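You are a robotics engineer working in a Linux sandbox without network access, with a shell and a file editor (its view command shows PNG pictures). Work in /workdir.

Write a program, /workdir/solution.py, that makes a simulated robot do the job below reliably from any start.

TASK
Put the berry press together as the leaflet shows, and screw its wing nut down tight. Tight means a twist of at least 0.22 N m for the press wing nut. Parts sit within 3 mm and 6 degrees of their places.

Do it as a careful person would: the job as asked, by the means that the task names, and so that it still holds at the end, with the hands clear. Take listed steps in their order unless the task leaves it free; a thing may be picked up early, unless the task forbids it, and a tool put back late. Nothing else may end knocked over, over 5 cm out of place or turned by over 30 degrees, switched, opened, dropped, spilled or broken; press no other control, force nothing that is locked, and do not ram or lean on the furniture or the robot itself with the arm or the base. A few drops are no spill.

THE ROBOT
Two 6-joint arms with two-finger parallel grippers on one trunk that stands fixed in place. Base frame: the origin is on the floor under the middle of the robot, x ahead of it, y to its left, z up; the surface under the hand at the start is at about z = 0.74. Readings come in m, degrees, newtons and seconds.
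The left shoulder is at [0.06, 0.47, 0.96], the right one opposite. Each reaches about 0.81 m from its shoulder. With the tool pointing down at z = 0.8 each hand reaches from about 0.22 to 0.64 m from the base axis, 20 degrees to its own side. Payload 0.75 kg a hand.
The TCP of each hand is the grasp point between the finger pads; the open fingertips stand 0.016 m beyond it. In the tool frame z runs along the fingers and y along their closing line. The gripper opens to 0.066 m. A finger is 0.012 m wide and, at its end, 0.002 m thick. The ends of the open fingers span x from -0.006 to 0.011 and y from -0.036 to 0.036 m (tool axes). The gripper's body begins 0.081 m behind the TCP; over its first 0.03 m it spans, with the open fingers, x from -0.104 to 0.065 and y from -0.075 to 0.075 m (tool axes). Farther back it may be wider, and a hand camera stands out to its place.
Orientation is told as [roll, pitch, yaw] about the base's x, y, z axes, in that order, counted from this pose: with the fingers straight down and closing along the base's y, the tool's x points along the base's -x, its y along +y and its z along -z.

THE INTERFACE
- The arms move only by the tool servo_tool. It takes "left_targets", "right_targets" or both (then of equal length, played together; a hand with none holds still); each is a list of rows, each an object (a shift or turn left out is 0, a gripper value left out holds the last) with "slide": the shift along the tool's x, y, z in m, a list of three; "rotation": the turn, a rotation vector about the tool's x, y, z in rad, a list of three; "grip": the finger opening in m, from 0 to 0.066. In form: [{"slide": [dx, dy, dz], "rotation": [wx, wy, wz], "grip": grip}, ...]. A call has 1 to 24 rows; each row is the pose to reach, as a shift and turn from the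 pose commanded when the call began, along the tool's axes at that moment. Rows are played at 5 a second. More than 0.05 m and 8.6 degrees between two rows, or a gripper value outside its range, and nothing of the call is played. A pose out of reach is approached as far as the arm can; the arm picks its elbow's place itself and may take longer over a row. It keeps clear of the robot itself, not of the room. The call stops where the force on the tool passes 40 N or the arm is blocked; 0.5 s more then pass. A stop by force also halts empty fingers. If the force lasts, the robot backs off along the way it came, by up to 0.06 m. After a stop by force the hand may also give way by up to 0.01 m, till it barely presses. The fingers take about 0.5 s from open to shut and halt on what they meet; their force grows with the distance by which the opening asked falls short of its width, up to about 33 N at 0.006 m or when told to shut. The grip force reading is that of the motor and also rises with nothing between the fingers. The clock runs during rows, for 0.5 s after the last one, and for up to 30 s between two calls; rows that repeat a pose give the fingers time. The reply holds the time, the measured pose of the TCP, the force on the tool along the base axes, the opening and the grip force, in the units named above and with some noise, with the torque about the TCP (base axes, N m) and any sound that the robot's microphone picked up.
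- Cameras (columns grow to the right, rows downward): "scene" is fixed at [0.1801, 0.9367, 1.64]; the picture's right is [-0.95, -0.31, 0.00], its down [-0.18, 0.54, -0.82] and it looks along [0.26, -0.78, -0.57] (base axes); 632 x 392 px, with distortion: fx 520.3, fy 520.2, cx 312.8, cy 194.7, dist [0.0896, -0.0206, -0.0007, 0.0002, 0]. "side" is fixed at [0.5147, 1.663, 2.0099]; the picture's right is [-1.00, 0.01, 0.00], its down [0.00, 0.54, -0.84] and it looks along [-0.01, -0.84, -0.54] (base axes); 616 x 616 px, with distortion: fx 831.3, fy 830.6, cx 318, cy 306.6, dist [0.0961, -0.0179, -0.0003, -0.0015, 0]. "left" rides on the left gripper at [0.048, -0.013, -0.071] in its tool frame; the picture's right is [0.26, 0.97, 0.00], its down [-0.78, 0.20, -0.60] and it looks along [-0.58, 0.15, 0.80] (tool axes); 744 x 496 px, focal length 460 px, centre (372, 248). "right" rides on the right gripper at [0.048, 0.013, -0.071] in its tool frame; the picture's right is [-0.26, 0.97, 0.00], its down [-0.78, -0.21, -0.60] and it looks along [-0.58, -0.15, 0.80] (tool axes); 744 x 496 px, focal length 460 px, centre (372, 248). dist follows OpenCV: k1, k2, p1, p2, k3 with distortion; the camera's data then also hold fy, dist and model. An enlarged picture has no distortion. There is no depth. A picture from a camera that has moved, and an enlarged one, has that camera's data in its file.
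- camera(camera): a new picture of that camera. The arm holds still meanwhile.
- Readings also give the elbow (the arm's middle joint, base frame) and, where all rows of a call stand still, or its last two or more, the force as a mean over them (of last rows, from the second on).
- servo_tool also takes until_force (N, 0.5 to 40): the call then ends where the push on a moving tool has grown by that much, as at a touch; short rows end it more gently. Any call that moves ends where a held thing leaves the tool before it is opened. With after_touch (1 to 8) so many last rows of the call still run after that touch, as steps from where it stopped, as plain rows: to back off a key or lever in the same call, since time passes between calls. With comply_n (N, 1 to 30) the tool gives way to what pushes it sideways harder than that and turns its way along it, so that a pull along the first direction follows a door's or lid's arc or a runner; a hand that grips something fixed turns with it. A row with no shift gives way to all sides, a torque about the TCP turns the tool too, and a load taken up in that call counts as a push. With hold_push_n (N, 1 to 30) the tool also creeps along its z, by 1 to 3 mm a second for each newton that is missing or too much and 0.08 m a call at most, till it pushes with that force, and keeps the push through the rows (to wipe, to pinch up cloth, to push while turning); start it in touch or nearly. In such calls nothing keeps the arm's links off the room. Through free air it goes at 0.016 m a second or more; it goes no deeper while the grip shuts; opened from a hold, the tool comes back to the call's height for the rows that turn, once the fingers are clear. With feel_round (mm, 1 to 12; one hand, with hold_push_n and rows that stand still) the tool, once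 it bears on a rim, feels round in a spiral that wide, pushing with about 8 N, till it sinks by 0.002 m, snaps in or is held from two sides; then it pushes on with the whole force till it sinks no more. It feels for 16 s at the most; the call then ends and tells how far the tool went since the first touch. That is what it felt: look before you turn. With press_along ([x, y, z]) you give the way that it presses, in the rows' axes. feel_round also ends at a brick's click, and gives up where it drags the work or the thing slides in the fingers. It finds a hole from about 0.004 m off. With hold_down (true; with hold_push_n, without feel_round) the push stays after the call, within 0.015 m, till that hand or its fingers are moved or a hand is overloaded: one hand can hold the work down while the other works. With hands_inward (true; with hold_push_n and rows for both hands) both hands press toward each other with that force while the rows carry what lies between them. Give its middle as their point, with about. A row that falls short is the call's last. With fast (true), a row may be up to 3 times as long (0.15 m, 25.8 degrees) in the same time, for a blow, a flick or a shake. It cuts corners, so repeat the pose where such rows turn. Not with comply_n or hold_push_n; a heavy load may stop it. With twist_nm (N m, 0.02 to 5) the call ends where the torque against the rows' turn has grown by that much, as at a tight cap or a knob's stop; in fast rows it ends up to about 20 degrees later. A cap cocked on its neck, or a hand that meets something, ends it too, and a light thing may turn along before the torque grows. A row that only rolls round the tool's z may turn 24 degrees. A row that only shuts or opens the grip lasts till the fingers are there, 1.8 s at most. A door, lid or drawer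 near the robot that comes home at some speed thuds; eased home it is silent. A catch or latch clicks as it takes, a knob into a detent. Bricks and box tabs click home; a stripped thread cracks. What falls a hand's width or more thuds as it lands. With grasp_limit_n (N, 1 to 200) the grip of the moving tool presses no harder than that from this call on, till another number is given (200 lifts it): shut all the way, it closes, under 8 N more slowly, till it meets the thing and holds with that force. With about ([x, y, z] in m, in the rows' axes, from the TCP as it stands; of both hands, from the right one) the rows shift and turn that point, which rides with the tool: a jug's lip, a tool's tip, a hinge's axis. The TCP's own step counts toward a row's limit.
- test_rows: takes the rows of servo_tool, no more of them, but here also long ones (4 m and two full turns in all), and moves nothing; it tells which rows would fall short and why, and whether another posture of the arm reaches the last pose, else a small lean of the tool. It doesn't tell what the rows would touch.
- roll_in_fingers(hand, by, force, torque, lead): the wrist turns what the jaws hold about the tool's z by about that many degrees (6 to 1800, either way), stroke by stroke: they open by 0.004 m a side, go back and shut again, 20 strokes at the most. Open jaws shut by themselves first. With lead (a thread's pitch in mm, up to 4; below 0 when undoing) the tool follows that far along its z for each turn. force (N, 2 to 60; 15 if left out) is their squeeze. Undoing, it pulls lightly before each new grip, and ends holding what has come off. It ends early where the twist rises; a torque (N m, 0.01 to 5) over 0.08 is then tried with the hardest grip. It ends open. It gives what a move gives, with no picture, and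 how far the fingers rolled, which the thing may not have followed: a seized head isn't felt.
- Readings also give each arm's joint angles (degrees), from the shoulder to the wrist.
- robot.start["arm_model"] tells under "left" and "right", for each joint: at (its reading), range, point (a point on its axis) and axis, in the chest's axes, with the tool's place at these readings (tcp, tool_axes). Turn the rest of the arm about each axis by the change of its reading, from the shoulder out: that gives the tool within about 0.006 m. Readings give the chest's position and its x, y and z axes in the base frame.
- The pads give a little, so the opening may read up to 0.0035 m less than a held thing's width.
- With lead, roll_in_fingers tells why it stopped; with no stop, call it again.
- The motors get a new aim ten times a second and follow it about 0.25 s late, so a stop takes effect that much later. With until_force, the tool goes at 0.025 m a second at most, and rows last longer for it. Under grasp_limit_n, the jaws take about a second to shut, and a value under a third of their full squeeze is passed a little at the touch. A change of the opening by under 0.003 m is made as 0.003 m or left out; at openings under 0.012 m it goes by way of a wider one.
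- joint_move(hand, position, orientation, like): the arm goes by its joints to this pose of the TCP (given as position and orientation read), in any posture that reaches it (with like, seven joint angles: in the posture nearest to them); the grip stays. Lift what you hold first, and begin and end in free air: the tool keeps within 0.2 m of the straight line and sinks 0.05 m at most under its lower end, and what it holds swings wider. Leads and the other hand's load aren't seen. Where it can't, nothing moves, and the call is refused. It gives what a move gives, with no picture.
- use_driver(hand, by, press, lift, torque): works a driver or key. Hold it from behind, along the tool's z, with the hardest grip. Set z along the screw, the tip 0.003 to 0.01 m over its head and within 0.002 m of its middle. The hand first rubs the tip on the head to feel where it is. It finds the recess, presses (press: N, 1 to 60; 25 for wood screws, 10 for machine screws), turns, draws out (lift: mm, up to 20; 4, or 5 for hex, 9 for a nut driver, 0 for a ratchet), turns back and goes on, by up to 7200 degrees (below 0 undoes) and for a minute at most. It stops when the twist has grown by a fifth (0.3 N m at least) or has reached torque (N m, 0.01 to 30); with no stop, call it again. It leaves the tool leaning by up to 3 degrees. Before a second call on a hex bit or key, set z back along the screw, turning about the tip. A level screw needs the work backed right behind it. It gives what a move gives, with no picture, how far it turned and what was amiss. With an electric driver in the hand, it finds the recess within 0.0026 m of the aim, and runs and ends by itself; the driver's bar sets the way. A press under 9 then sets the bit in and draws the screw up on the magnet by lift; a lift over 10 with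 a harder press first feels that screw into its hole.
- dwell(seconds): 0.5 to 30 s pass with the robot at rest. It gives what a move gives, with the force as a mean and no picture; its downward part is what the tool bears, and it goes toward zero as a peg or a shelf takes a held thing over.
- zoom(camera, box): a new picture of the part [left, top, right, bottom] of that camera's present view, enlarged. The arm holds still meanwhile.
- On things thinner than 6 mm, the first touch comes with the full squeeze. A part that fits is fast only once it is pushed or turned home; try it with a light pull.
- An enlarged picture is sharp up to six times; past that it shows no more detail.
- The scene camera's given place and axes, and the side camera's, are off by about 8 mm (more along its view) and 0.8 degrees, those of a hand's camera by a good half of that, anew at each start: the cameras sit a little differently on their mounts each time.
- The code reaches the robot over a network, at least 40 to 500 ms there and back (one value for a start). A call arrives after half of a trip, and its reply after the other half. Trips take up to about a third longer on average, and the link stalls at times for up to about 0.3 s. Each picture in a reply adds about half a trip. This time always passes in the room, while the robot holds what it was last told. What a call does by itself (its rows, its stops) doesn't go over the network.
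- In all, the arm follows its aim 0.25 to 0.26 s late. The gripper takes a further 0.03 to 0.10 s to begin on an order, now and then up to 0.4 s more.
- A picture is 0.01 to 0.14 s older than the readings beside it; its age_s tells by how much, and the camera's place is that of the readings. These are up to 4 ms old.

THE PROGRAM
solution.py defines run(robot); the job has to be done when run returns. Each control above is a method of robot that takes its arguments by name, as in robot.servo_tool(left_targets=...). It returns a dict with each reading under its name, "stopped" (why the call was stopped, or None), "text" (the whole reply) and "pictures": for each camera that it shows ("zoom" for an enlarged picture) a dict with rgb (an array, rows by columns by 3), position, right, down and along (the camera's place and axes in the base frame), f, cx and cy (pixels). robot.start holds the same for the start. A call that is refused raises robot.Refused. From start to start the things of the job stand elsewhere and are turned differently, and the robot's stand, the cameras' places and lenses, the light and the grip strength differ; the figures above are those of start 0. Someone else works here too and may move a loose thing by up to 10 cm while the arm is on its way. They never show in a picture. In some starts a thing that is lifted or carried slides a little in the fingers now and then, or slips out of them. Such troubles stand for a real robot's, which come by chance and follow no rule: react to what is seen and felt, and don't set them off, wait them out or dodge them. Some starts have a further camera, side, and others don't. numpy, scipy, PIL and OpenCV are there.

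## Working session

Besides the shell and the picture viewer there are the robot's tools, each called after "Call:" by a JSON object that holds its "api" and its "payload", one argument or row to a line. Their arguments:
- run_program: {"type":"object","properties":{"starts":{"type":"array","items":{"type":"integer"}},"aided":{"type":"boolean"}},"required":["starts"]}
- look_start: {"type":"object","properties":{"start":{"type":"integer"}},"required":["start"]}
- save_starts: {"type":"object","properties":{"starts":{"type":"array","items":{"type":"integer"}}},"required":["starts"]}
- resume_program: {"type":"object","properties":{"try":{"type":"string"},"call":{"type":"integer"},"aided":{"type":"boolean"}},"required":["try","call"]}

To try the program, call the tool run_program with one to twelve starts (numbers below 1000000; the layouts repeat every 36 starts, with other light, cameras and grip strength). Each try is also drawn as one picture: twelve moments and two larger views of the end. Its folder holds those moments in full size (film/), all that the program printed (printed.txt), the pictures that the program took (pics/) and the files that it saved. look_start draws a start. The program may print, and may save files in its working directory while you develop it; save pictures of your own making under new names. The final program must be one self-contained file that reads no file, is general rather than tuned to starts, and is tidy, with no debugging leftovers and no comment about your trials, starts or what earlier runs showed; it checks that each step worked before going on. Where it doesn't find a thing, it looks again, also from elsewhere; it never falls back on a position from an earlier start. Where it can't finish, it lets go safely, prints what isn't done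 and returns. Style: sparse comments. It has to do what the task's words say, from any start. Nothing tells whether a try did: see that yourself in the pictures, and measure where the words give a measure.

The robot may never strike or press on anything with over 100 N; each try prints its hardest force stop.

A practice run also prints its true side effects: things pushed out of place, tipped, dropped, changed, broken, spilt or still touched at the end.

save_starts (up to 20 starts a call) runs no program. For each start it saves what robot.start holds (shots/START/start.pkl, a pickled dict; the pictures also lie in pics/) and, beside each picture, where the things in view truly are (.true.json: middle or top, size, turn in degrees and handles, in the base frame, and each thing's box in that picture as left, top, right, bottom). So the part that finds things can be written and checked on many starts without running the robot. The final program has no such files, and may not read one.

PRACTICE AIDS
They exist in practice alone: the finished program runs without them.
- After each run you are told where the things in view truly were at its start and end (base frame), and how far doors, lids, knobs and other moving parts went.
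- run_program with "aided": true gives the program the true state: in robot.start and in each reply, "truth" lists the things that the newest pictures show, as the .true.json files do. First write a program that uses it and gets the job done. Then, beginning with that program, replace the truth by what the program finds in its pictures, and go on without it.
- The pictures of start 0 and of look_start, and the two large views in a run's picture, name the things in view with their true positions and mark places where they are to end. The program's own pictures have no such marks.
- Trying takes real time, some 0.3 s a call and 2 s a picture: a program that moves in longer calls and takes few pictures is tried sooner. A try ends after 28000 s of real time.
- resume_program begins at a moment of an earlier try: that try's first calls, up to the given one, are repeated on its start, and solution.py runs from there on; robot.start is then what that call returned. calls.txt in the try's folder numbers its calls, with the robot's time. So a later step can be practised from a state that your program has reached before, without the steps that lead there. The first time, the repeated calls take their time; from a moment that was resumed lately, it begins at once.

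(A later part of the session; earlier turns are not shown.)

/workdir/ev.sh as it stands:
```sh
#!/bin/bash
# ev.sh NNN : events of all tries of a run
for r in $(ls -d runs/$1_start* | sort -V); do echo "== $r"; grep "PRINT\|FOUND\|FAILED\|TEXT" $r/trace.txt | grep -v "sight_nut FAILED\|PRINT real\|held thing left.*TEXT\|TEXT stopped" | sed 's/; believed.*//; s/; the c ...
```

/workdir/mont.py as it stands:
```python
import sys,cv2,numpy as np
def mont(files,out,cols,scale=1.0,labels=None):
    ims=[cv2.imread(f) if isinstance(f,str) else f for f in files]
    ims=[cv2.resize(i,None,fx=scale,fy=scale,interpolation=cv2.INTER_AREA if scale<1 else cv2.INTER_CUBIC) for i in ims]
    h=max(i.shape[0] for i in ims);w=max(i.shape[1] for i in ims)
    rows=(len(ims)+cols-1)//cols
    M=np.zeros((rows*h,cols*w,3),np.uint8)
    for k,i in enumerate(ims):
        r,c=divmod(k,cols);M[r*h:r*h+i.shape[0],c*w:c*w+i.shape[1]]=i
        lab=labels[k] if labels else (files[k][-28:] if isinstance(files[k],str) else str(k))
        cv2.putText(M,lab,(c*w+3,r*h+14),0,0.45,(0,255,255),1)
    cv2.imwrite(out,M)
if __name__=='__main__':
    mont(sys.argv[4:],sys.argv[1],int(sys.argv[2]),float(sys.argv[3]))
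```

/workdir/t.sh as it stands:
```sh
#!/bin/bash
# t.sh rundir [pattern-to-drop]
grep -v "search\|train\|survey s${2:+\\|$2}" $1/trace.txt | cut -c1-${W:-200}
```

```bash
cd /workdir && ./ev.sh 032; cat tmp/show.py tmp/pics.py tmp/snapcell.py off.py
```

```text
== runs/032_start7
[12 19s] see#4 survey FAILED >  0.4s
[13 19s] see#5 survey FAILED >  0.4s
[388 760s] see#71 watch FAILED >  1.8s
[404 780s] PRINT the stave does not go in
[433 815s] PRINT the stave does not go in
[465 861s] PRINT the stave does not go in
[496 910s] PRINT the stave does not go in
[889 1571s] see#140 find FAILED >  0.5s
[890 1571s] FOUND wing nut xyz [ 174.5 -214.1   -1.2] yaw 33.4 tilt 0.2 TRUE [ 174. -214.   18.] yaw -146.0 tilt 0
[1288 2381s] PRINT DONE xyz [ -0.1   0.  188.2] yaw 65.0 tilt 0.2 TRUE [  0.   0. 206.] yaw -115.0 tilt 0
start yaw -9.5 [1279 2370s] STROKE r t45 a110 pried 10.4 Mz -0.33  188.] yaw 70.0 til
== runs/032_start8
[175 362s] PRINT the stave does not go in
[198 387s] PRINT the stave does not go in
[230 429s] PRINT the stave does not go in
[263 476s] PRINT the stave does not go in
[278 495s] see#48 watch FAILED >  1.3s
[294 515s] PRINT the stave does not go in
[327 564s] PRINT the stave does not go in
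[343 591s] see#55 watch FAILED >  1.9s
[362 615s] PRINT the stave does not go in
[377 635s] see#59 watch FAILED >  2.8s
[397 662s] PRINT the stave does not go in
[431 713s] PRINT the stave does not go in
[466 763s] PRINT the stave does not go in
[466 763s] PRINT Gave up, as the stave does not go in. Not done: the far staves, the near staves, the hoop, the plate, the block, the collar, starting the wing nut, screw
[494 806s] PRINT the stave does not go in
== runs/032_start9
[811 1420s] see#127 find FAILED >  0.4s
[812 1420s] FOUND wing nut xyz [ 190.1 -320.3   -0.4] yaw 32.2 tilt 0.1 TRUE [ 190. -320.   18.] yaw -148.0 tilt 0
[1221 2235s] PRINT DONE xyz [ -0.1  -0.  188.1] yaw 59.5 tilt 0.6 TRUE [  0.   0. 206.] yaw -120.0 tilt 0
start yaw -9.6 [1212 2224s] STROKE r t45 a110 pried 9.8 Mz -0.40 .  187.9] yaw 67.2 t
== runs/032_start10
[771 1384s] see#126 find FAILED >  0.6s
[772 1384s] FOUND wing nut xyz [ 182.9 -334.    -1.1] yaw 35.7 tilt 0.2 TRUE [ 183. -333.   18.] yaw -144.0 tilt 0
[1172 2188s] PRINT DONE xyz [ -0.    0.  188.1] yaw 60.0 tilt 0.3 TRUE [  0.   0. 206.] yaw -120.0 tilt 0
start yaw -9.5 [1163 2177s] STROKE r t40 a110 pried 8.5 Mz -0.41 .  187.9] yaw 66.9 t
== runs/032_start11
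[183 375s] PRINT the stave does not go in
[819 1428s] see#129 find FAILED >  0.4s
[820 1428s] FOUND wing nut xyz [ 199.  -349.8   -1.6] yaw 155.0 tilt 0.2 TRUE [ 199. -349.   18.] yaw -25.0 tilt 0
[1217 2234s] PRINT DONE xyz [ -0.    0.  188.1] yaw -105.2 tilt 0.4 TRUE [  0.   0. 206.] yaw 75.0 tilt 0
start yaw -179.4 [1208 2222s] STROKE r t45 a115 pried 11.2 Mz -0.28  188.] yaw -103.1 t
== runs/032_start12
[474 840s] PRINT the stave does not go in
[802 1342s] see#130 find FAILED >  0.5s
[803 1342s] FOUND wing nut xyz [ 180.3 -294.2   -0.1] yaw 26.9 tilt 0.1 TRUE [ 180. -294.   18.] yaw -153.0 tilt 0
[1194 2118s] PRINT DONE xyz [ -0.1  -0.  188. ] yaw 62.9 tilt 0.2 TRUE [  0.   0. 206.] yaw -117.0 tilt 0
start yaw -9.5 [1185 2107s] STROKE r t50 a115 pried 13.3 Mz -0.37 .  187.9] yaw 69.8 
== runs/032_start13
[124 294s] see#29 watch FAILED >  1.2s
[128 300s] see#31 watch FAILED >  0.9s
[150 323s] PRINT the stave does not go in
[431 815s] see#76 watch FAILED >  1.6s
[435 821s] see#78 watch FAILED >  1.5s
[448 838s] PRINT the stave does not go in
[458 850s] see#81 watch FAILED >  1.5s
[682 1220s] see#114 check_place FAILED >  0.2s
[684 1220s] see#115 check_place FAILED >  0.8s
[684 1220s] PRINT the basket hoop is not where it was
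[692 1246s] see#116 find FAILED >  0.6s
[694 1246s] see#117 find FAILED >  0.7s
[695 1246s] FOUND basket hoop xyz [ -33.  -206.8   -0.1] yaw 88.5 tilt 0.1 TRUE [ -33. -207.   18.] yaw -91.0 tilt 0
[889 1590s] see#146 find FAILED >  0.4s
[890 1590s] FOUND wing nut xyz [ 174.3 -330.5    0. ] yaw 34.5 tilt 0.0 TRUE [ 174. -331.   18.] yaw -146.0 tilt 0
[1277 2396s] PRINT DONE xyz [ -0.2   0.  188.1] yaw 70.1 tilt 0.3 TRUE [  0.   0. 206.] yaw -110.0 tilt 0
start yaw -0.1 [1268 2384s] STROKE r t50 a115 pried 6.6 Mz -0.36  188.] yaw 75.4 tilt
== runs/032_start14
[815 1381s] see#127 find FAILED >  0.4s
[816 1381s] FOUND wing nut xyz [ 189.2 -274.5    0.1] yaw 32.3 tilt 0.1 TRUE [ 189. -274.   18.] yaw -147.0 tilt 0
[1207 2159s] PRINT DONE xyz [ -0.1   0.  188. ] yaw 58.1 tilt 0.2 TRUE [  0.   0. 206.] yaw -122.0 tilt 0
start yaw -9.9 [1198 2148s] STROKE r t40 a110 pried 8.7 Mz -0.44 .  187.9] yaw 65.4 t
== runs/032_start15
[472 921s] see#77 watch FAILED >  1.6s
[472 921s] PRINT the stave does not go in
[501 959s] PRINT the stave does not go in
[843 1533s] see#131 check_place FAILED >  0.2s
[845 1533s] see#132 check_place FAILED >  0.4s
[845 1533s] PRINT the thrust collar is not where it was
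[853 1558s] see#133 find FAILED >  0.3s
[855 1558s] see#134 find FAILED >  0.3s
[856 1558s] FOUND thrust collar xyz [  28.3 -521.8    0.1] yaw 0.3 tilt 0.0 TRUE [  28. -522.    5.] yaw -82.0 tilt 0
[923 1696s] see#144 find FAILED >  0.3s
[924 1696s] FOUND wing nut xyz [ 189.1 -318.6    0.1] yaw 27.5 tilt 0.0 TRUE [ 189. -319.   18.] yaw -152.0 tilt 0
[1315 2515s] PRINT DONE xyz [ -0.2   0.  188.1] yaw 60.2 tilt 0.6 TRUE [  0.   0. 206.] yaw -120.0 tilt 0
start yaw -9.7 [1306 2504s] STROKE r t40 a110 pried 9.1 Mz -0.44 .  187.9] yaw 66.9 t
== runs/032_start16
[541 1156s] PRINT the stave does not go in
[669 1393s] PRINT the fingers missed the basket hoop
[681 1426s] FOUND basket hoop xyz [ -73.4 -218.2   -0.1] yaw 72.1 tilt 0.1 TRUE [ -73. -218.   18.] yaw -102.0 tilt 0
[686 1442s] see#110 check_place FAILED >  0.2s
[688 1442s] see#111 check_place FAILED >  1.0s
[688 1442s] PRINT the basket hoop is not where it was
[695 1459s] see#112 find FAILED >  0.8s
[697 1459s] see#113 find FAILED >  0.8s
[698 1459s] FOUND basket hoop xyz [   6.6 -213.7    0.3] yaw 77.2 tilt 0.1 TRUE [   7. -214.   18.] yaw -102.0 tilt 0
[708 1491s] PRINT the fingers missed the basket hoop
[718 1512s] FOUND basket hoop xyz [   7.  -214.3   -0. ] yaw 77.4 tilt 0.1 TRUE [   7. -214.   18.] yaw -102.0 tilt 0
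[875 1829s] PRINT no way to set the thrust collar down
[879 1835s] PRINT no way to set the thrust collar down
[961 2006s] see#150 find FAILED >  0.3s
[962 2006s] FOUND wing nut xyz [ 192.3 -298.6    0.5] yaw 31.2 tilt 0.1 TRUE [ 193. -299.   18.] yaw -149.0 tilt 0
[1369 2935s] PRINT DONE xyz [ -0.1   0.  188.1] yaw 68.0 tilt 0.3 TRUE [  0.   0. 206.] yaw -112.0 tilt 0
start yaw 0.2 [1360 2922s] STROKE r t45 a110 pried 7.1 Mz -0.37  188.] yaw 74.6 tilt
== runs/032_start17
[461 801s] PRINT the stave does not go in
[698 1152s] see#116 watch FAILED >  0.8s
[698 1152s] PRINT out of the right arm's reach
[702 1157s] PRINT no way to set the pressing plate down
[742 1221s] PRINT out of the right arm's reach
[746 1226s] PRINT no way to set the pressing plate down
[928 1502s] see#146 find FAILED >  0.4s
[929 1502s] FOUND wing nut xyz [ 190.8 -300.5   -0.4] yaw 32.6 tilt 0.1 TRUE [ 191. -300.   18.] yaw -147.0 tilt 0
[1316 2241s] PRINT DONE xyz [ -0.1  -0.  188.2] yaw 59.0 tilt 0.4 TRUE [  0.   0. 206.] yaw -121.0 tilt 0
start yaw -9.9 [1307 2231s] STROKE r t45 a115 pried 7.7 Mz -0.48 .  187.9] yaw 64.7 t
== runs/032_start18
[1195 2146s] PRINT DONE xyz [ -0.1   0.  188. ] yaw 60.3 tilt 0.6 TRUE [  0.   0. 206.] yaw -120.0 tilt 0
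start yaw -10.3 [1186 2135s] STROKE r t50 a115 pried 8.4 Mz -0.14 .  187.9] yaw 66.9 t
exec(open('/workdir/tmp/snapcell.py').read())
def show(path,out,after=False,crop=None):
    cell,views,subs,a,k=load_see(path,after=after)
    cell.stage(views,subs)
    ims=[overlay(v) for v in views]
    h=max(i.shape[0] for i in ims)
    ims=[np.pad(i,((0,h-i.shape[0]),(0,0),(0,0))) for i in ims]
    cv2.imwrite(out,np.hstack(ims))
    return cell,views,subs,a,k
if __name__=='__main__':
    outs=[]
    for n,p in enumerate(sys.argv[1:]):
        cell,views,subs,a,k=show('/workdir/'+p,'/workdir/tmp/s%d.png'%n)
        print(p,k,in_base(cell,subs[0]),'rack',in_base(cell,cell.rack))
        for seed in range(3):
            fit=cell.see(views,subs,keep=False); print(['%s %.2f(%d)'%(owner(cell,b.frame),s,n) for (v,b),(s,n) in fit.support.items()], fmt(gap(subs[0].frame.T,fit.result[subs[0].frame])))
            break
exec(open('/workdir/tmp/snapcell.py').read())
import json,re
from PIL import Image
def pic(path):
    d=json.load(open(path[:-4]+'.json')); d['rgb']=np.array(Image.open(path).convert('RGB')); return d
def pics_of(r):
    fs=sorted((f for f in glob.glob(r+'pics/*.png') if not os.path.basename(f).startswith('000')),key=lambda f:int(os.path.basename(f).split('_')[0]))
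    calls=[int(l.split()[0]) for l in open(r+'calls.txt') if l.split()[-1] in ('camera','zoom')]
    return dict(zip(calls[-len(fs):],fs))
def hand_view(c,f):
    h=c.left if 'left' in os.path.basename(f) else c.right
    v=View(pic(f),h.camera); h.read(v.given@inv(h.given_mount)); return h,v
import os
os.chdir('/workdir/tmp')
import sys; sys.path.insert(0,'/workdir')
exec(open('/workdir/off.py').read())
exec(open('/workdir/exp/trace.py').read())
print=_print
class Dummy: 
    start={}; Refused=Exception
def load(path,cls=None): return begin(Dummy(),cls or Press,path)
def load_see(path,cls=None,after=True):
    pre,vs,subs,a,k,post=pickle.load(open(path,'rb'))
    s=(post if after and post else pre)
    start=s['start'] or os.path.join(os.path.dirname(path),'start.pkl')
    spy=Dummy(); spy.start=pickle.load(open(start,'rb'))
    cell=(cls or Press)(spy); restore(cell,s)
    views=[]
    for name,png,f,c in vs:
        o=[x for x in cell.hands+cell.eyes if x.name==name][0]
        v=View(dict(rgb=cv2.imdecode(png,1),f=f,cx=c[0]+.5,cy=c[1]+.5,position=[0,0,0],right=EX,down=EY,along=EZ),getattr(o,'camera',None) or o.frame)
        views.append(v)
    return cell,views,[cell.things[i] for i in subs],a,k
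# offline cell from true places
exec(open('/workdir/dev.py').read())
class R:
    def __init__(s,i): s.start=pickle.load(open(f'/workdir/shots/{i}/start.pkl','rb'))
def truths(i):
    out={}
    for f in glob.glob(f'/workdir/shots/{i}/pics/*.true.json'):
        d=json.load(open(f))
        for t in (d if isinstance(d,list) else d.get('things',[])): out[t['name']]=t
    return out
def park(cell,h): h.read(cell.rest_pose(h))
def offline(i,cls=None):
    cell=(cls or Handling)(R(i))
    cell.base.put(upright([.53,-.05,.74]),spread(1,1)); cell.rack.put(upright([.55,.22,.74]),spread(1,1)); cell.unpack()
    tr=truths(i)
    for t in cell.parts:
        k=[v for n,v in tr.items() if t.name in n]
        if k: t.put(upright([*k[0]['centre'][:2],.74],k[0]['yaw']*DEG),spread(1,1))
    for h in cell.hands: park(cell,h)
    return cell
```

```bash
cd /workdir && ./t.sh runs/032_start8 | sed -n 1,60p | cut -c1-230; ls runs/032_start8 | head -30; du -sh runs; df -h /workdir | tail -1
```

```text
[41 119s] see#13 survey le/base:0.76(169) le/rack:0.72(867) sc/base:0.89(320) sc/rack:0.88(565) si/base:0.95(609) si/rack:0.89(1078) > left(-0.3 0.7 0.4 | -0.0 -0.0 -0.1) scene(-0.4 -0.6 -0.2 | -0.0 0
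[45 125s] SNAP 00 call 45
[45 125s] plan drain grid right tilt 58 direct 13.2s
[48 156s] see#20 check_place ri/ grid:0.88(234) > right(-0.3 0.4 0.4 | -0.1 0.1 0.1) drain grid(-1.2 0.8 0.0 | -0.0 0.0 0.0) 0.1s
[50 160s] see#21 check_place ri/ grid:0.89(236) > right(-1.3 -0.1 0.4 | 0.1 -0.3 -0.1) drain grid(-0.3 0.1 -0.0 | 0.0 0.0 -0.0) 0.1s
[52 162s] see#22 check_place ri/ grid:0.75(268) > right(0.1 0.1 0.1 | 0.0 -0.0 0.1) drain grid(-0.0 -0.0 0.0 | -0.0 0.0 0.0) 0.1s
[55 168s] grip right 0 -> 27.3 33.4 q [  30.   67.   67. -101.   31.  122.]
[63 189s] see#23 watch le/base:0.91(438) le/ grid:0.83(123) ri/base:0.56(18) ri/ grid:0.73(253) si/base:0.91(1037) si/rack:0.68(2) si/ grid:0.84(143) > left(-0.8 0.2 0.0 | 0.0 0.1 0.0) right(0.8 -0.4 
[67 192s] see#24 watch le/base:0.90(439) le/ grid:0.82(121) ri/base:0.71(7) ri/ grid:0.78(253) si/base:0.92(1052) si/ grid:0.84(146) > left(-0.0 -0.0 0.1 | 0.0 0.0 0.0) right(0.1 -0.1 -0.1 | 0.0 -0.0 
[96 235s]    lower to 12: (-0.6 -0.7 12.3 | -0.9 -0.2 19.2) F [-5.9 -7.4  4.7] w 27.3 load 1.0
[98 237s] grip right 40 -> 40.1 0.0 q [ 55.  59.  71. -92.  35. 115.]
[102 240s] see#25 sits le/base:0.90(370) le/ grid:0.99(35) ri/base:0.76(611) ri/ grid:0.87(149) si/base:0.93(960) si/rack:0.71(83) si/ grid:0.89(117) > left(-0.0 -0.0 -0.0 | -0.0 -0.0 -0.0) right(-0.3
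[102 240s] SITS True drain grid xyz [ 0.9 -0.1 40.4] yaw -0.0 tilt 0.5 TRUE [ 1.  0. 50.] yaw -83.0 tilt 0; believed [ 0.8 -0.1 50.4]
[102 240s] SNAP 01 call 102
[102 240s] plan stave left tilt 65 direct 0.1s
[105 249s] see#26 check_place le/base:0.61(320) le/rack:0.77(272) le/stave:0.64(160) > left(-0.0 0.1 1.3 | -0.2 -0.0 0.3) stave(4.3 1.0 0.5 | 0.2 0.0 -4.7) 0.3s
[107 252s] see#27 check_place le/base:0.54(333) le/stave:0.90(68) > left(-0.8 -0.9 1.1 | 0.4 0.1 -0.1) stave(-0.2 1.1 0.0 | -0.0 0.0 2.2) 0.2s
[109 255s] see#28 check_place le/base:0.58(310) le/rack:0.36(5) le/stave:0.82(87) > left(-0.1 0.2 -0.5 | 0.0 -0.0 -0.1) stave(-2.5 -0.4 -0.1 | -0.2 -0.1 0.1) 0.2s
[113 261s] grip left 0 -> 8.8 33.1 q [  1.  52.  83. -69.  75. 135.]
[123 287s] see#29 watch le/stave:0.82(77) ri/base:0.78(629) ri/rack:0.65(123) ri/stave:0.75(161) si/base:0.85(58) si/rack:0.83(135) si/stave:0.99(115) > left(0.5 0.7 -1.1 | 0.4 0.0 0.1) right(0.3 -0.8
[127 291s] see#30 watch le/base:0.40(40) le/stave:0.74(77) ri/base:0.79(600) ri/rack:0.61(124) ri/stave:0.94(173) si/base:0.87(49) si/rack:0.91(111) si/stave:1.00(41) > left(0.2 0.4 -0.7 | 0.3 0.1 0.2
[135 302s]    lower to 0: (-0.6 -0.7 0.3 | 0.4 -0.5 0.2) F [-13.9  11.    4.4] w 8.8 load 0.3
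[137 305s] grip left 22 -> 21.8 0.1 q [-35.  66.  45. -76.  31.  92.]
[141 308s] see#31 sits le/base:0.40(43) le/stave:0.78(71) ri/base:0.78(568) ri/rack:0.64(128) ri/stave:0.97(160) si/base:0.87(43) si/rack:0.89(115) si/stave:0.96(31) > left(1.4 0.9 -0.6 | 0.0 0.1 0.0)
[141 308s] SITS True stave xyz [53.6 20.1 39.3] yaw 108.9 tilt 0.3 TRUE [53. 19. 95.] yaw -70.0 tilt 0; believed [53.4 19.9 94.3]
[141 308s] SNAP 02 call 141
[141 308s] plan stave left tilt 40 direct 0.1s
[144 316s] see#32 check_place le/base:0.70(429) le/rack:0.64(300) le/stave:0.87(140) > left(0.0 -0.2 0.5 | -0.2 -0.1 -0.1) stave(3.5 0.2 -0.1 | -0.1 0.0 0.1) 0.4s
[146 319s] see#33 check_place le/base:0.76(172) le/rack:0.74(99) le/stave:0.81(109) > left(0.0 0.1 0.1 | 0.0 -0.1 -0.1) stave(-3.2 -0.0 0.2 | 0.0 0.0 -0.1) 0.2s
[148 322s] see#34 check_place le/base:0.72(156) le/rack:0.69(103) le/stave:0.85(114) > left(0.1 0.1 0.2 | 0.0 -0.0 -0.1) stave(0.7 0.2 0.2 | 0.0 0.1 0.3) 0.4s
[152 328s] grip left 0 -> 8.8 32.8 q [ -6.  50.  69. -45.  65. 108.]
[160 345s] see#35 watch le/stave:0.78(99) ri/base:0.83(554) ri/rack:0.67(132) ri/stave:0.91(117) si/base:1.00(9) si/rack:0.79(155) si/stave:0.51(38) > left(-1.0 3.1 -0.5 | -0.1 0.0 0.1) right(-0.0 0.1
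[164 349s] see#36 watch le/base:0.18(50) le/stave:0.66(100) ri/base:0.80(554) ri/rack:0.68(123) ri/stave:0.88(129) si/base:0.74(18) si/rack:0.73(97) si/stave:0.71(20) > left(0.3 0.7 0.2 | -0.0 0.1 0.0
[175 362s] see#37 watch le/base:0.22(45) le/stave:0.72(98) ri/base:0.81(535) ri/rack:0.66(129) ri/stave:0.88(128) sc/base:0.94(393) sc/stave:0.07(4) > left(-0.2 -0.1 0.2 | 0.0 -0.0 0.0) right(0.0 0.0 
[175 362s]    lower to 0: (-1.7 1.1 19.3 | 0.1 0.0 -0.1) F [-8.7  9.5 -2.8] w 8.8 load 0.4
[175 362s] PRINT the stave does not go in
[183 370s] see#38 watch le/stave:0.82(98) ri/base:0.83(559) ri/rack:0.69(130) ri/stave:0.91(114) si/base:1.00(9) si/rack:0.82(139) si/stave:0.45(31) > left(-0.1 0.6 0.0 | -0.0 -0.0 0.0) right(0.1 0.1 
[187 374s] see#39 watch le/base:0.11(37) le/stave:0.67(97) ri/base:0.80(554) ri/rack:0.65(123) ri/stave:0.89(128) sc/base:0.93(406) sc/stave:0.28(5) > left(0.2 0.5 0.1 | -0.0 -0.0 -0.0) right(0.0 0.0 
[198 387s] see#40 watch le/base:0.16(43) le/stave:0.72(95) ri/base:0.81(520) ri/rack:0.65(129) ri/stave:0.86(130) sc/base:0.94(391) sc/stave:0.20(7) > left(-0.2 -0.1 0.1 | -0.0 -0.0 0.0) right(-0.0 -0
[198 387s]    lower to 0: (-1.1 1.7 17.2 | 0.3 -0.9 -0.2) F [-4.4  4.1 -1.5] w 8.8 load 0.4
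[198 387s] PRINT the stave does not go in
[210 408s] see#41 watch le/base:0.74(174) le/stave:0.63(97) ri/base:0.80(427) ri/rack:0.83(64) ri/stave:0.77(134) si/base:0.94(110) si/rack:0.68(129) si/stave:0.68(112) > left(0.6 -0.5 -0.2 | -0.0 0.3
[214 411s] see#42 watch le/base:0.72(172) le/stave:0.65(97) ri/base:0.80(425) ri/rack:0.79(65) ri/stave:0.77(135) si/base:0.94(110) si/rack:0.66(120) si/stave:0.71(103) > left(-0.1 -0.1 0.1 | 0.0 0.0 
[230 429s] see#43 watch le/base:0.75(183) le/stave:0.65(95) ri/base:0.82(428) ri/rack:0.70(66) ri/stave:0.79(136) si/base:0.94(122) si/rack:0.68(114) si/stave:0.67(99) > left(0.2 -0.2 0.1 | -0.1 0.0 0
[230 429s]    lower to 0: (-0.8 -3.1 6.5 | -0.1 0.0 0.2) F [ 3.1 -2.2  0.5] w 8.8 load 0.3
[230 429s] PRINT the stave does not go in
[241 451s] see#44 watch le/base:0.25(4) le/stave:0.74(96) ri/base:0.87(748) ri/rack:0.69(155) ri/stave:0.76(121) si/base:0.91(709) si/rack:0.60(35) si/stave:0.74(116) > left(-0.3 -1.3 0.2 | -0.0 0.0 -
[245 455s] see#45 watch le/base:0.38(45) le/stave:0.67(97) ri/base:0.86(699) ri/rack:0.71(156) ri/stave:0.72(128) si/base:0.91(865) si/rack:0.87(6) si/stave:0.75(74) > left(-0.1 -0.5 -0.3 | -0.0 -0.0 
[263 476s] see#46 watch le/base:0.38(55) le/stave:0.71(94) ri/base:0.88(687) ri/rack:0.70(159) ri/stave:0.82(104) si/base:0.90(870) si/stave:0.79(82) > left(-0.4 -0.0 -0.4 | 0.0 -0.0 -0.0) right(-0.1 
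[263 476s]    lower to 0: (-0.7 -0.2 9.4 | -0.4 -0.4 0.0) F [ 8.5 -9.6  1. ] w 8.8 load 0.3
[263 476s] PRINT the stave does not go in
[274 491s] see#47 watch le/stave:0.74(96) ri/base:0.88(765) ri/rack:0.71(151) ri/stave:0.72(118) si/base:0.91(703) si/rack:0.65(36) si/stave:0.79(119) > left(0.1 -0.4 0.4 | -0.1 0.0 -0.1) right(0.0 0.
[278 495s] see#48 watch FAILED >  1.3s
[278 495s] see#49 watch le/base:0.34(44) le/stave:0.46(97) ri/base:0.86(711) ri/rack:0.73(154) ri/stave:0.71(123) si/base:0.91(873) si/rack:0.62(5) si/stave:0.77(70) > left(0.2 -0.4 -0.1 | 0.0 0.0 -0.
[294 515s] see#50 watch le/base:0.44(54) le/stave:0.70(93) ri/base:0.88(687) ri/rack:0.69(158) ri/stave:0.80(103) si/base:0.91(886) si/stave:0.70(76) > left(-0.5 -0.3 -1.0 | -0.0 0.0 -0.1) right(-0.0 
[294 515s]    lower to 0: (-0.0 -0.1 8.9 | -0.4 -0.4 -1.2) F [-5.2  4.8 -2.5] w 8.8 load 0.3
[294 515s] PRINT the stave does not go in
[307 542s] see#51 watch le/base:0.74(160) le/stave:0.66(92) ri/base:0.81(425) ri/rack:0.73(66) ri/stave:0.71(134) si/base:0.93(116) si/rack:0.70(133) si/stave:0.70(113) > left(0.1 0.2 0.3 | 0.0 0.2 -0
[311 545s] see#52 watch le/base:0.72(157) le/stave:0.70(92) ri/base:0.81(424) ri/rack:0.75(66) ri/stave:0.74(136) si/base:0.93(116) si/rack:0.70(123) si/stave:0.69(107) > left(0.1 0.0 0.1 | 0.0 0.0 -0
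[327 564s] see#53 watch le/base:0.70(149) le/stave:0.65(90) ri/base:0.82(423) ri/rack:0.78(67) ri/stave:0.79(136) si/base:0.93(116) si/rack:0.72(117) si/stave:0.76(97) > left(0.1 0.0 -0.0 | 0.0 0.0 -0
calls.txt
film
film.png
pics
printed.txt
see048.pkl
see055.pkl
see059.pkl
snap_00.pkl
snap_01.pkl
snap_02.pkl
snap_end.pkl
solution.py
start.pkl
trace.txt
v001_scene.jpg
v002_scene.jpg
v003_scene.jpg
v004_side.jpg
v005_side.jpg
v006_left.jpg
v007_left.jpg
v008_left.jpg
v009_right.jpg
v010_right.jpg
v011_right.jpg
v012_scene.jpg
v013_left.jpg
v013_scene.jpg
v013_side.jpg
4.2G	runs
/dev/vda        252G  5.8G   76G   8% /
```

```bash
cd /workdir && r=runs/032_start8 && python3 mont.py tmp/m.png 3 0.8 $r/v032_left.jpg $r/v033_left.jpg $r/v034_left.jpg $r/v035_left.jpg $r/v035_right.jpg $r/v035_side.jpg $r/v036_left.jpg $r/v036_right.jpg $r/v036_side.jpg
```

```text
(no output)
```

View /workdir/tmp/m.png

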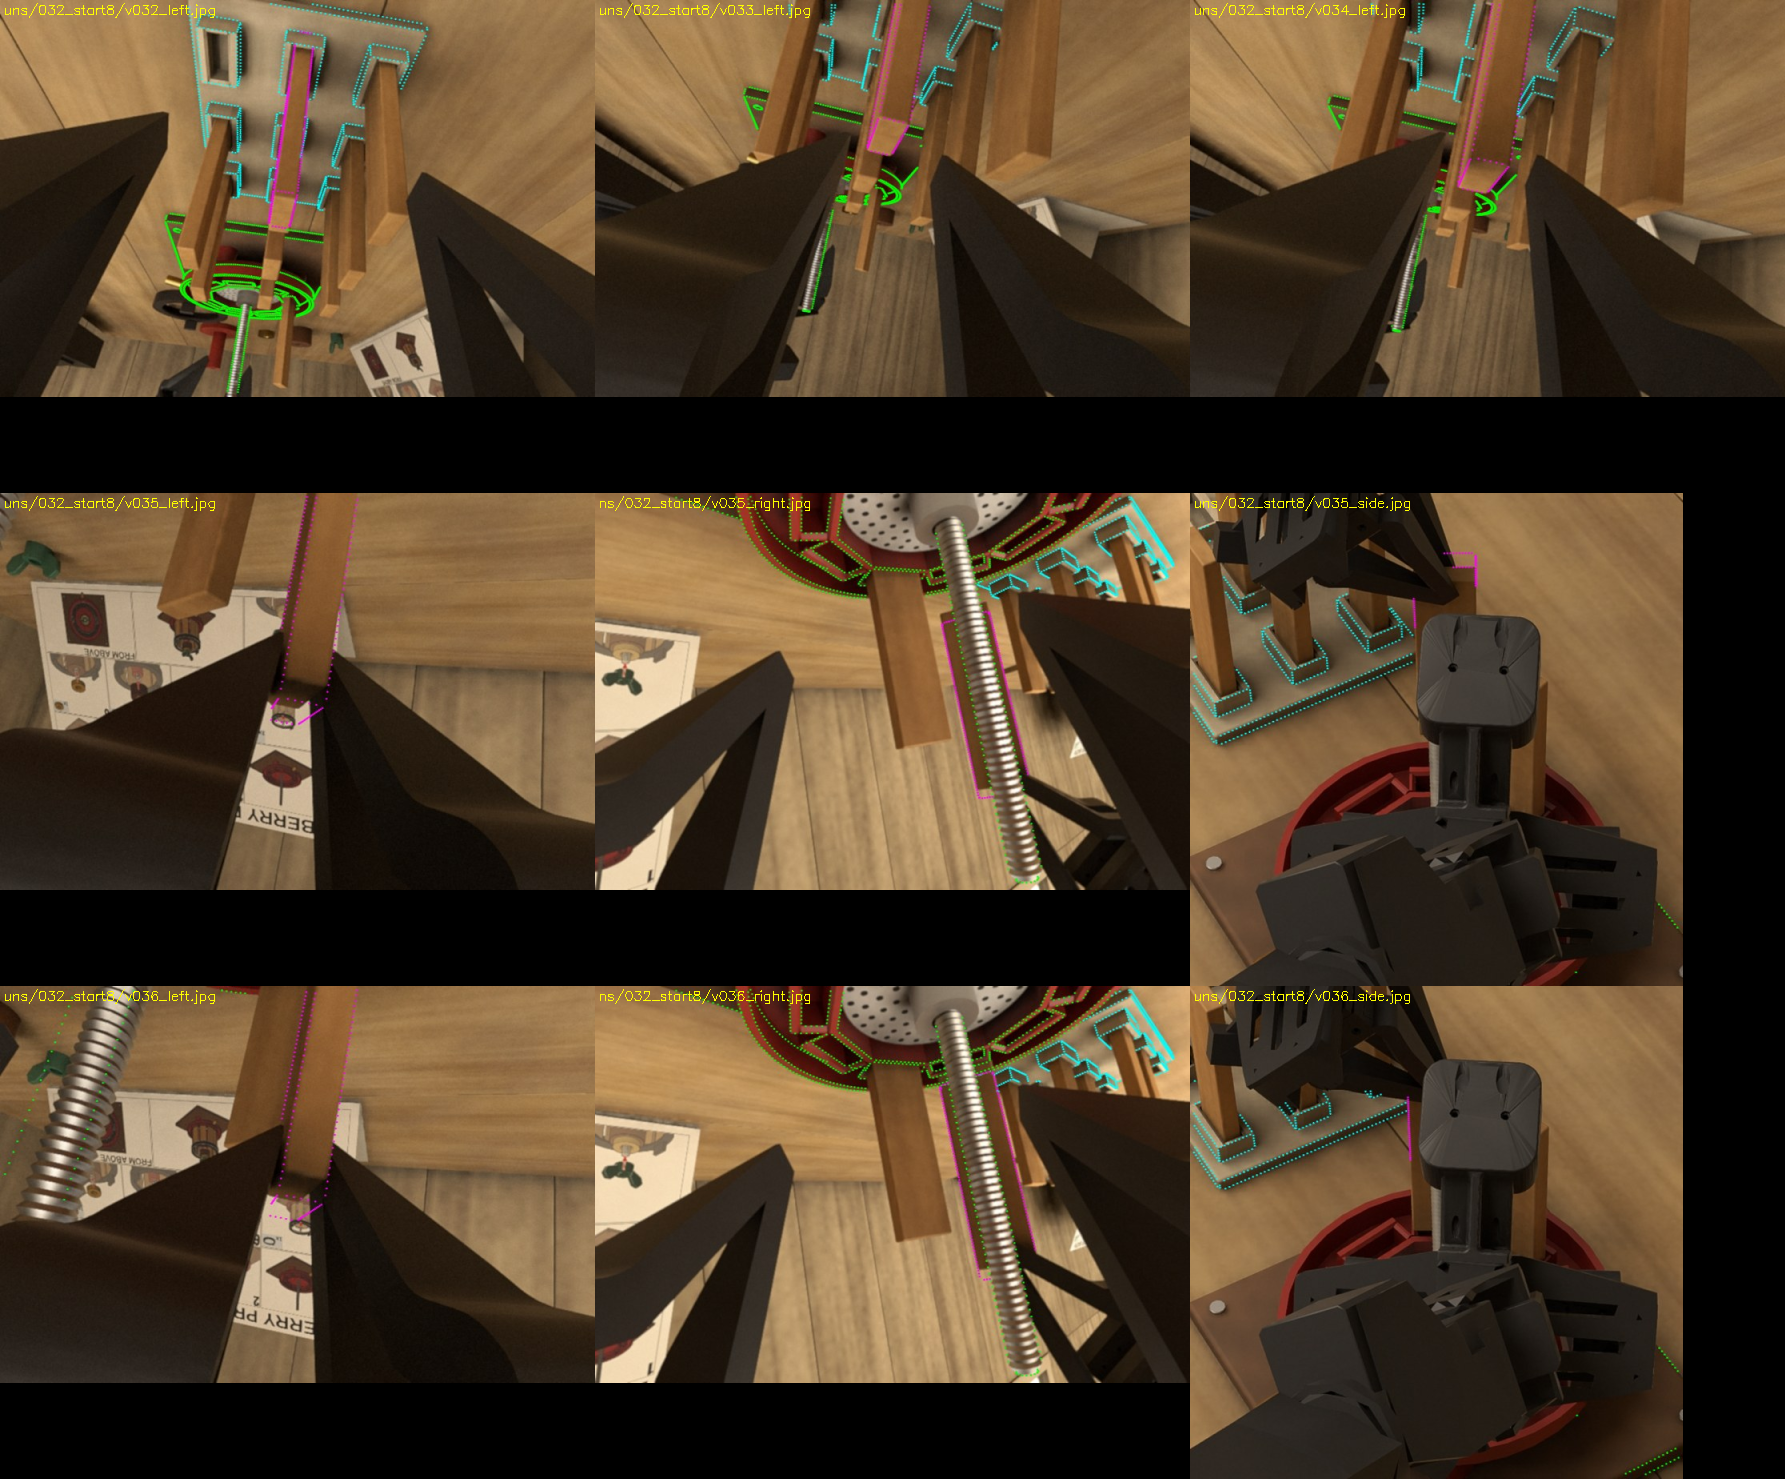

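```bash
cd /workdir && for s in 11 13 15 16 17; do echo "=== $s"; grep -B9 -m2 "does not go in" runs/032_start$s/trace.txt | sed -E 's/ [a-z]{2}\/(base|rack):[0-9.]+\([0-9]+\)//g; s/ (left|right|scene|side)\([^)]*\)//g' | cut -c1-170; done
```

```text
=== 11
[145 318s] plan stave left tilt 40 direct 0.1s
[147 325s] see#32 check_place le/stave:0.92(135) > stave(-0.1 -0.3 0.2 | -0.0 -0.0 0.2) 0.5s
[149 328s] see#33 check_place le/stave:0.85(92) > stave(0.4 0.3 0.1 | -0.1 0.0 -0.1) 0.2s
[151 331s] see#34 check_place le/stave:0.94(101) > stave(0.8 0.1 0.2 | -0.0 0.0 0.2) 0.2s
[154 336s] grip left 0 -> 9.0 21.4 q [ -7.  49.  71. -43.  62. 108.]
[162 352s] see#35 watch le/stave:0.57(103) ri/stave:0.98(140) si/stave:0.89(106) > stave(-2.2 -0.3 0.3 | 0.2 0.0 3.6) 0.4s
[166 356s] see#36 watch le/stave:0.53(105) ri/stave:0.96(127) si/stave:0.74(86) > stave(0.5 -0.1 -0.0 | 0.0 -0.1 0.2) 0.5s
[183 375s] see#37 watch le/stave:0.67(95) ri/stave:0.96(121) si/stave:0.97(55) > stave(5.5 -0.3 0.6 | -0.4 -3.3 -0.3) 1.3s
[183 375s]    lower to 0: (0.6 -0.5 10.4 | -0.4 -1.8 0.3) F [ 6.5 -5.8 -0.8] w 9.0 load 0.3
[183 375s] PRINT the stave does not go in
=== 13
[115 271s] grip left 0 -> 8.8 33.2 q [  2.  49.  89. -73.  72. 130.]
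[124 294s] see#29 watch FAILED >  1.2s
[124 294s] see#30 watch le/stave:0.42(65) ri/stave:0.77(166) sc/stave:0.52(18) > stave(-10.2 2.1 3.1 | 0.4 -2.0 -4.3) 0.6s
[128 300s] see#31 watch FAILED >  0.9s
[128 300s] see#32 watch le/stave:0.44(63) ri/stave:0.74(126) > stave(-0.5 0.0 -3.1 | 0.1 0.1 0.8) 0.4s
[132 304s] see#33 watch le/stave:0.49(61) ri/stave:0.99(123) > stave(-0.2 -0.5 -0.7 | -0.2 -0.0 0.2) 0.3s
[136 307s] see#34 watch le/stave:0.50(61) ri/stave:0.99(127) > stave(-0.1 0.2 0.1 | 0.2 0.1 0.0) 0.3s
[150 323s] see#35 watch le/stave:0.77(60) ri/stave:0.99(120) > stave(1.3 -1.0 -0.1 | -0.3 -1.2 2.4) 0.4s
[150 323s]    lower to 0: (0.3 -3.6 10.6 | -1.1 0.8 2.4) F [ 7.2 -4.6 -1.3] w 8.8 load 0.3
[150 323s] PRINT the stave does not go in
--
[416 768s] see#74 check_place le/stave:0.63(89) > stave(0.4 0.2 0.1 | -0.1 0.1 0.4) 0.3s
[418 771s] see#75 check_place le/stave:0.85(93) > stave(0.7 0.0 0.3 | 0.0 0.1 0.2) 0.3s
[421 776s] grip left 0 -> 8.8 33.1 q [-11.  62.  48. -48.  69.  93.]
[431 815s] see#76 watch FAILED >  1.6s
[431 815s] see#77 watch le/stave:0.47(72) ri/stave:0.66(197) > stave(-3.3 1.7 -2.0 | 0.3 -0.3 4.3) 1.4s
[435 821s] see#78 watch FAILED >  1.5s
[435 821s] see#79 watch le/stave:0.51(71) ri/stave:0.74(173) > stave(1.5 -0.5 -0.1 | -0.2 0.2 -0.1) 0.5s
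[448 838s] see#80 watch le/stave:0.46(66) ri/stave:0.77(171) > stave(5.2 -0.9 -0.8 | -0.5 -3.0 -0.1) 1.7s
[448 838s]    lower to 0: (-0.8 0.3 12.3 | -2.0 -0.1 -180.0) F [-3.3  3.4 -2.1] w 8.8 load 0.3
[448 838s] PRINT the stave does not go in
=== 15
[437 866s] see#72 check_place le/stave:0.83(131) > stave(0.3 -0.0 0.2 | -0.1 0.0 0.1) 0.2s
[439 869s] see#73 check_place le/stave:0.78(106) > stave(0.2 0.3 0.2 | 0.1 0.1 -0.3) 0.2s
[441 872s] see#74 check_place le/stave:0.81(112) > stave(0.9 0.0 0.2 | 0.0 0.1 0.3) 0.4s
[444 877s] grip left 0 -> 8.7 31.7 q [-22.  47.  75. -50.  53.  97.]
[452 896s] see#75 watch le/stave:0.75(111) ri/stave:0.74(196) > stave(-1.3 -1.3 -0.3 | -0.2 0.1 4.7) 0.5s
[456 900s] see#76 watch le/stave:0.65(111) ri/stave:0.80(178) > stave(0.3 -0.0 0.1 | -0.0 -0.3 0.0) 0.4s
[472 921s] see#77 watch FAILED >  1.6s
[472 921s] see#78 watch le/stave:0.39(98) ri/stave:0.98(170) > stave(5.0 -0.5 0.5 | 0.2 -2.3 -3.1) 0.7s
[472 921s]    lower to 0: (-1.3 2.8 11.3 | 2.7 1.4 177.5) F [-7.8  8.  -2.7] w 8.9 load 0.4
[472 921s] PRINT the stave does not go in
[482 935s] see#79 watch le/stave:0.83(108) ri/stave:0.71(197) > stave(-1.1 0.3 -0.3 | -0.2 0.1 3.0) 0.6s
[486 940s] see#80 watch le/stave:0.68(108) ri/stave:0.73(178) > stave(0.1 -0.1 0.1 | -0.0 -0.0 0.1) 0.4s
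[501 959s] see#81 watch le/stave:0.46(104) ri/stave:0.98(170) > stave(5.5 -0.8 0.7 | -0.3 -3.0 -1.9) 0.4s
[501 959s]    lower to 0: (-0.5 2.4 11.4 | 1.2 -1.5 178.6) F [ 4.  -3.8 -1.4] w 8.9 load 0.4
[501 959s] PRINT the stave does not go in
=== 16
[501 1080s] plan stave right tilt 15 direct 0.2s
[505 1093s] see#84 check_place ri/stave:0.84(165) > stave(0.1 1.1 0.0 | 0.0 0.0 0.9) 0.2s
[507 1098s] see#85 check_place ri/stave:0.86(97) > stave(-0.2 -0.4 0.2 | -0.2 -0.0 -1.3) 0.2s
[509 1102s] see#86 check_place ri/stave:0.93(118) > stave(-0.5 -0.1 0.3 | -0.1 0.0 -0.3) 0.1s
[512 1108s] grip right 0 -> 9.0 31.5 q [ 57.  49.  65.   5.  52. -19.]
[520 1126s] see#87 watch le/stave:0.74(75) ri/stave:0.67(117) sc/stave:0.84(70) > stave(0.2 0.7 0.6 | 0.3 0.1 -0.3) 0.4s
[524 1131s] see#88 watch le/stave:0.71(135) ri/stave:0.63(115) sc/stave:0.90(42) > stave(-0.2 -0.1 -0.6 | -0.0 -0.2 0.0) 0.3s
[541 1156s] see#89 watch le/stave:0.81(117) ri/stave:0.52(89) sc/stave:0.82(34) > stave(-1.5 -2.0 -0.8 | -1.1 0.7 -0.5) 0.4s
[541 1156s]    lower to 0: (0.3 0.5 7.5 | -0.9 0.6 -0.1) F [ 0.8  1.8 -1.5] w 9.0 load 0.3
[541 1156s] PRINT the stave does not go in
=== 17
[421 744s] plan stave left tilt 40 direct 0.3s
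[424 752s] see#73 check_place le/stave:0.89(139) > stave(-0.5 0.5 0.1 | 0.2 0.0 -1.4) 0.8s
[426 755s] see#74 check_place le/stave:0.95(98) > stave(1.3 -0.2 0.3 | -0.0 0.0 1.2) 0.5s
[428 757s] see#75 check_place le/stave:0.94(106) > stave(0.3 -0.1 0.1 | -0.0 0.1 0.3) 0.2s
[431 762s] grip left 0 -> 8.9 32.6 q [-22.  47.  76. -50.  51.  97.]
[439 779s] see#76 watch le/stave:0.73(92) ri/stave:0.99(196) sc/stave:0.94(36) > stave(-1.7 0.5 -2.4 | 0.2 0.2 -0.1) 0.9s
[443 782s] see#77 watch le/stave:0.62(94) ri/stave:0.97(175) sc/stave:0.99(34) > stave(-0.6 -0.1 1.8 | -0.1 0.2 0.1) 0.4s
[461 801s] see#78 watch le/stave:0.69(90) ri/stave:0.95(151) sc/stave:0.99(15) > stave(3.0 1.2 -2.2 | 0.7 -1.4 0.0) 0.7s
[461 801s]    lower to 0: (-0.3 1.1 9.1 | -1.3 -1.5 -180.0) F [-9.4  9.2 -2.8] w 8.9 load 0.3
[461 801s] PRINT the stave does not go in
```

```bash
cd /workdir && cat > tmp/crop.py <<'EOF'
import sys,cv2,numpy as np
# crop.py out scale size files... : crops round the magenta outline
out,scale,W,H=sys.argv[1],float(sys.argv[2]),int(sys.argv[3]),int(sys.argv[4])
ims=[]
for f in sys.argv[6:]:
    im=cv2.imread(f); m=(im[...,0]>200)&(im[...,2]>200)&(im[...,1]<110)
    ys,xs=np.nonzero(m)
    cx,cy=((xs.min()+xs.max())//2,(ys.min()+ys.max())//2) if len(xs) else (im.shape[1]//2,im.shape[0]//2)
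    p=np.pad(im,((H,H),(W,W),(0,0)))
    c=p[cy+H-H//2:cy+H+H//2,cx+W-W//2:cx+W+W//2]
    c=cv2.resize(c,None,fx=scale,fy=scale,interpolation=cv2.INTER_CUBIC)
    cv2.putText(c,f[-22:-4],(2,14),0,.5,(0,255,255),1); ims.append(c)
n=int(sys.argv[5])
while len(ims)%n: ims.append(ims[0]*0)
cv2.imwrite(out,np.vstack([np.hstack(ims[i:i+n]) for i in range(0,len(ims),n)]))
EOF
r=runs/032_start15; python3 tmp/crop.py tmp/m.png 2 220 340 4 $r/v074_left.jpg $r/v075_left.jpg $r/v076_left.jpg $r/v078_left.jpg $r/v073_left.jpg $r/v075_right.jpg $r/v076_right.jpg $r/v078_right.jpg
```

```text
(no output)
```

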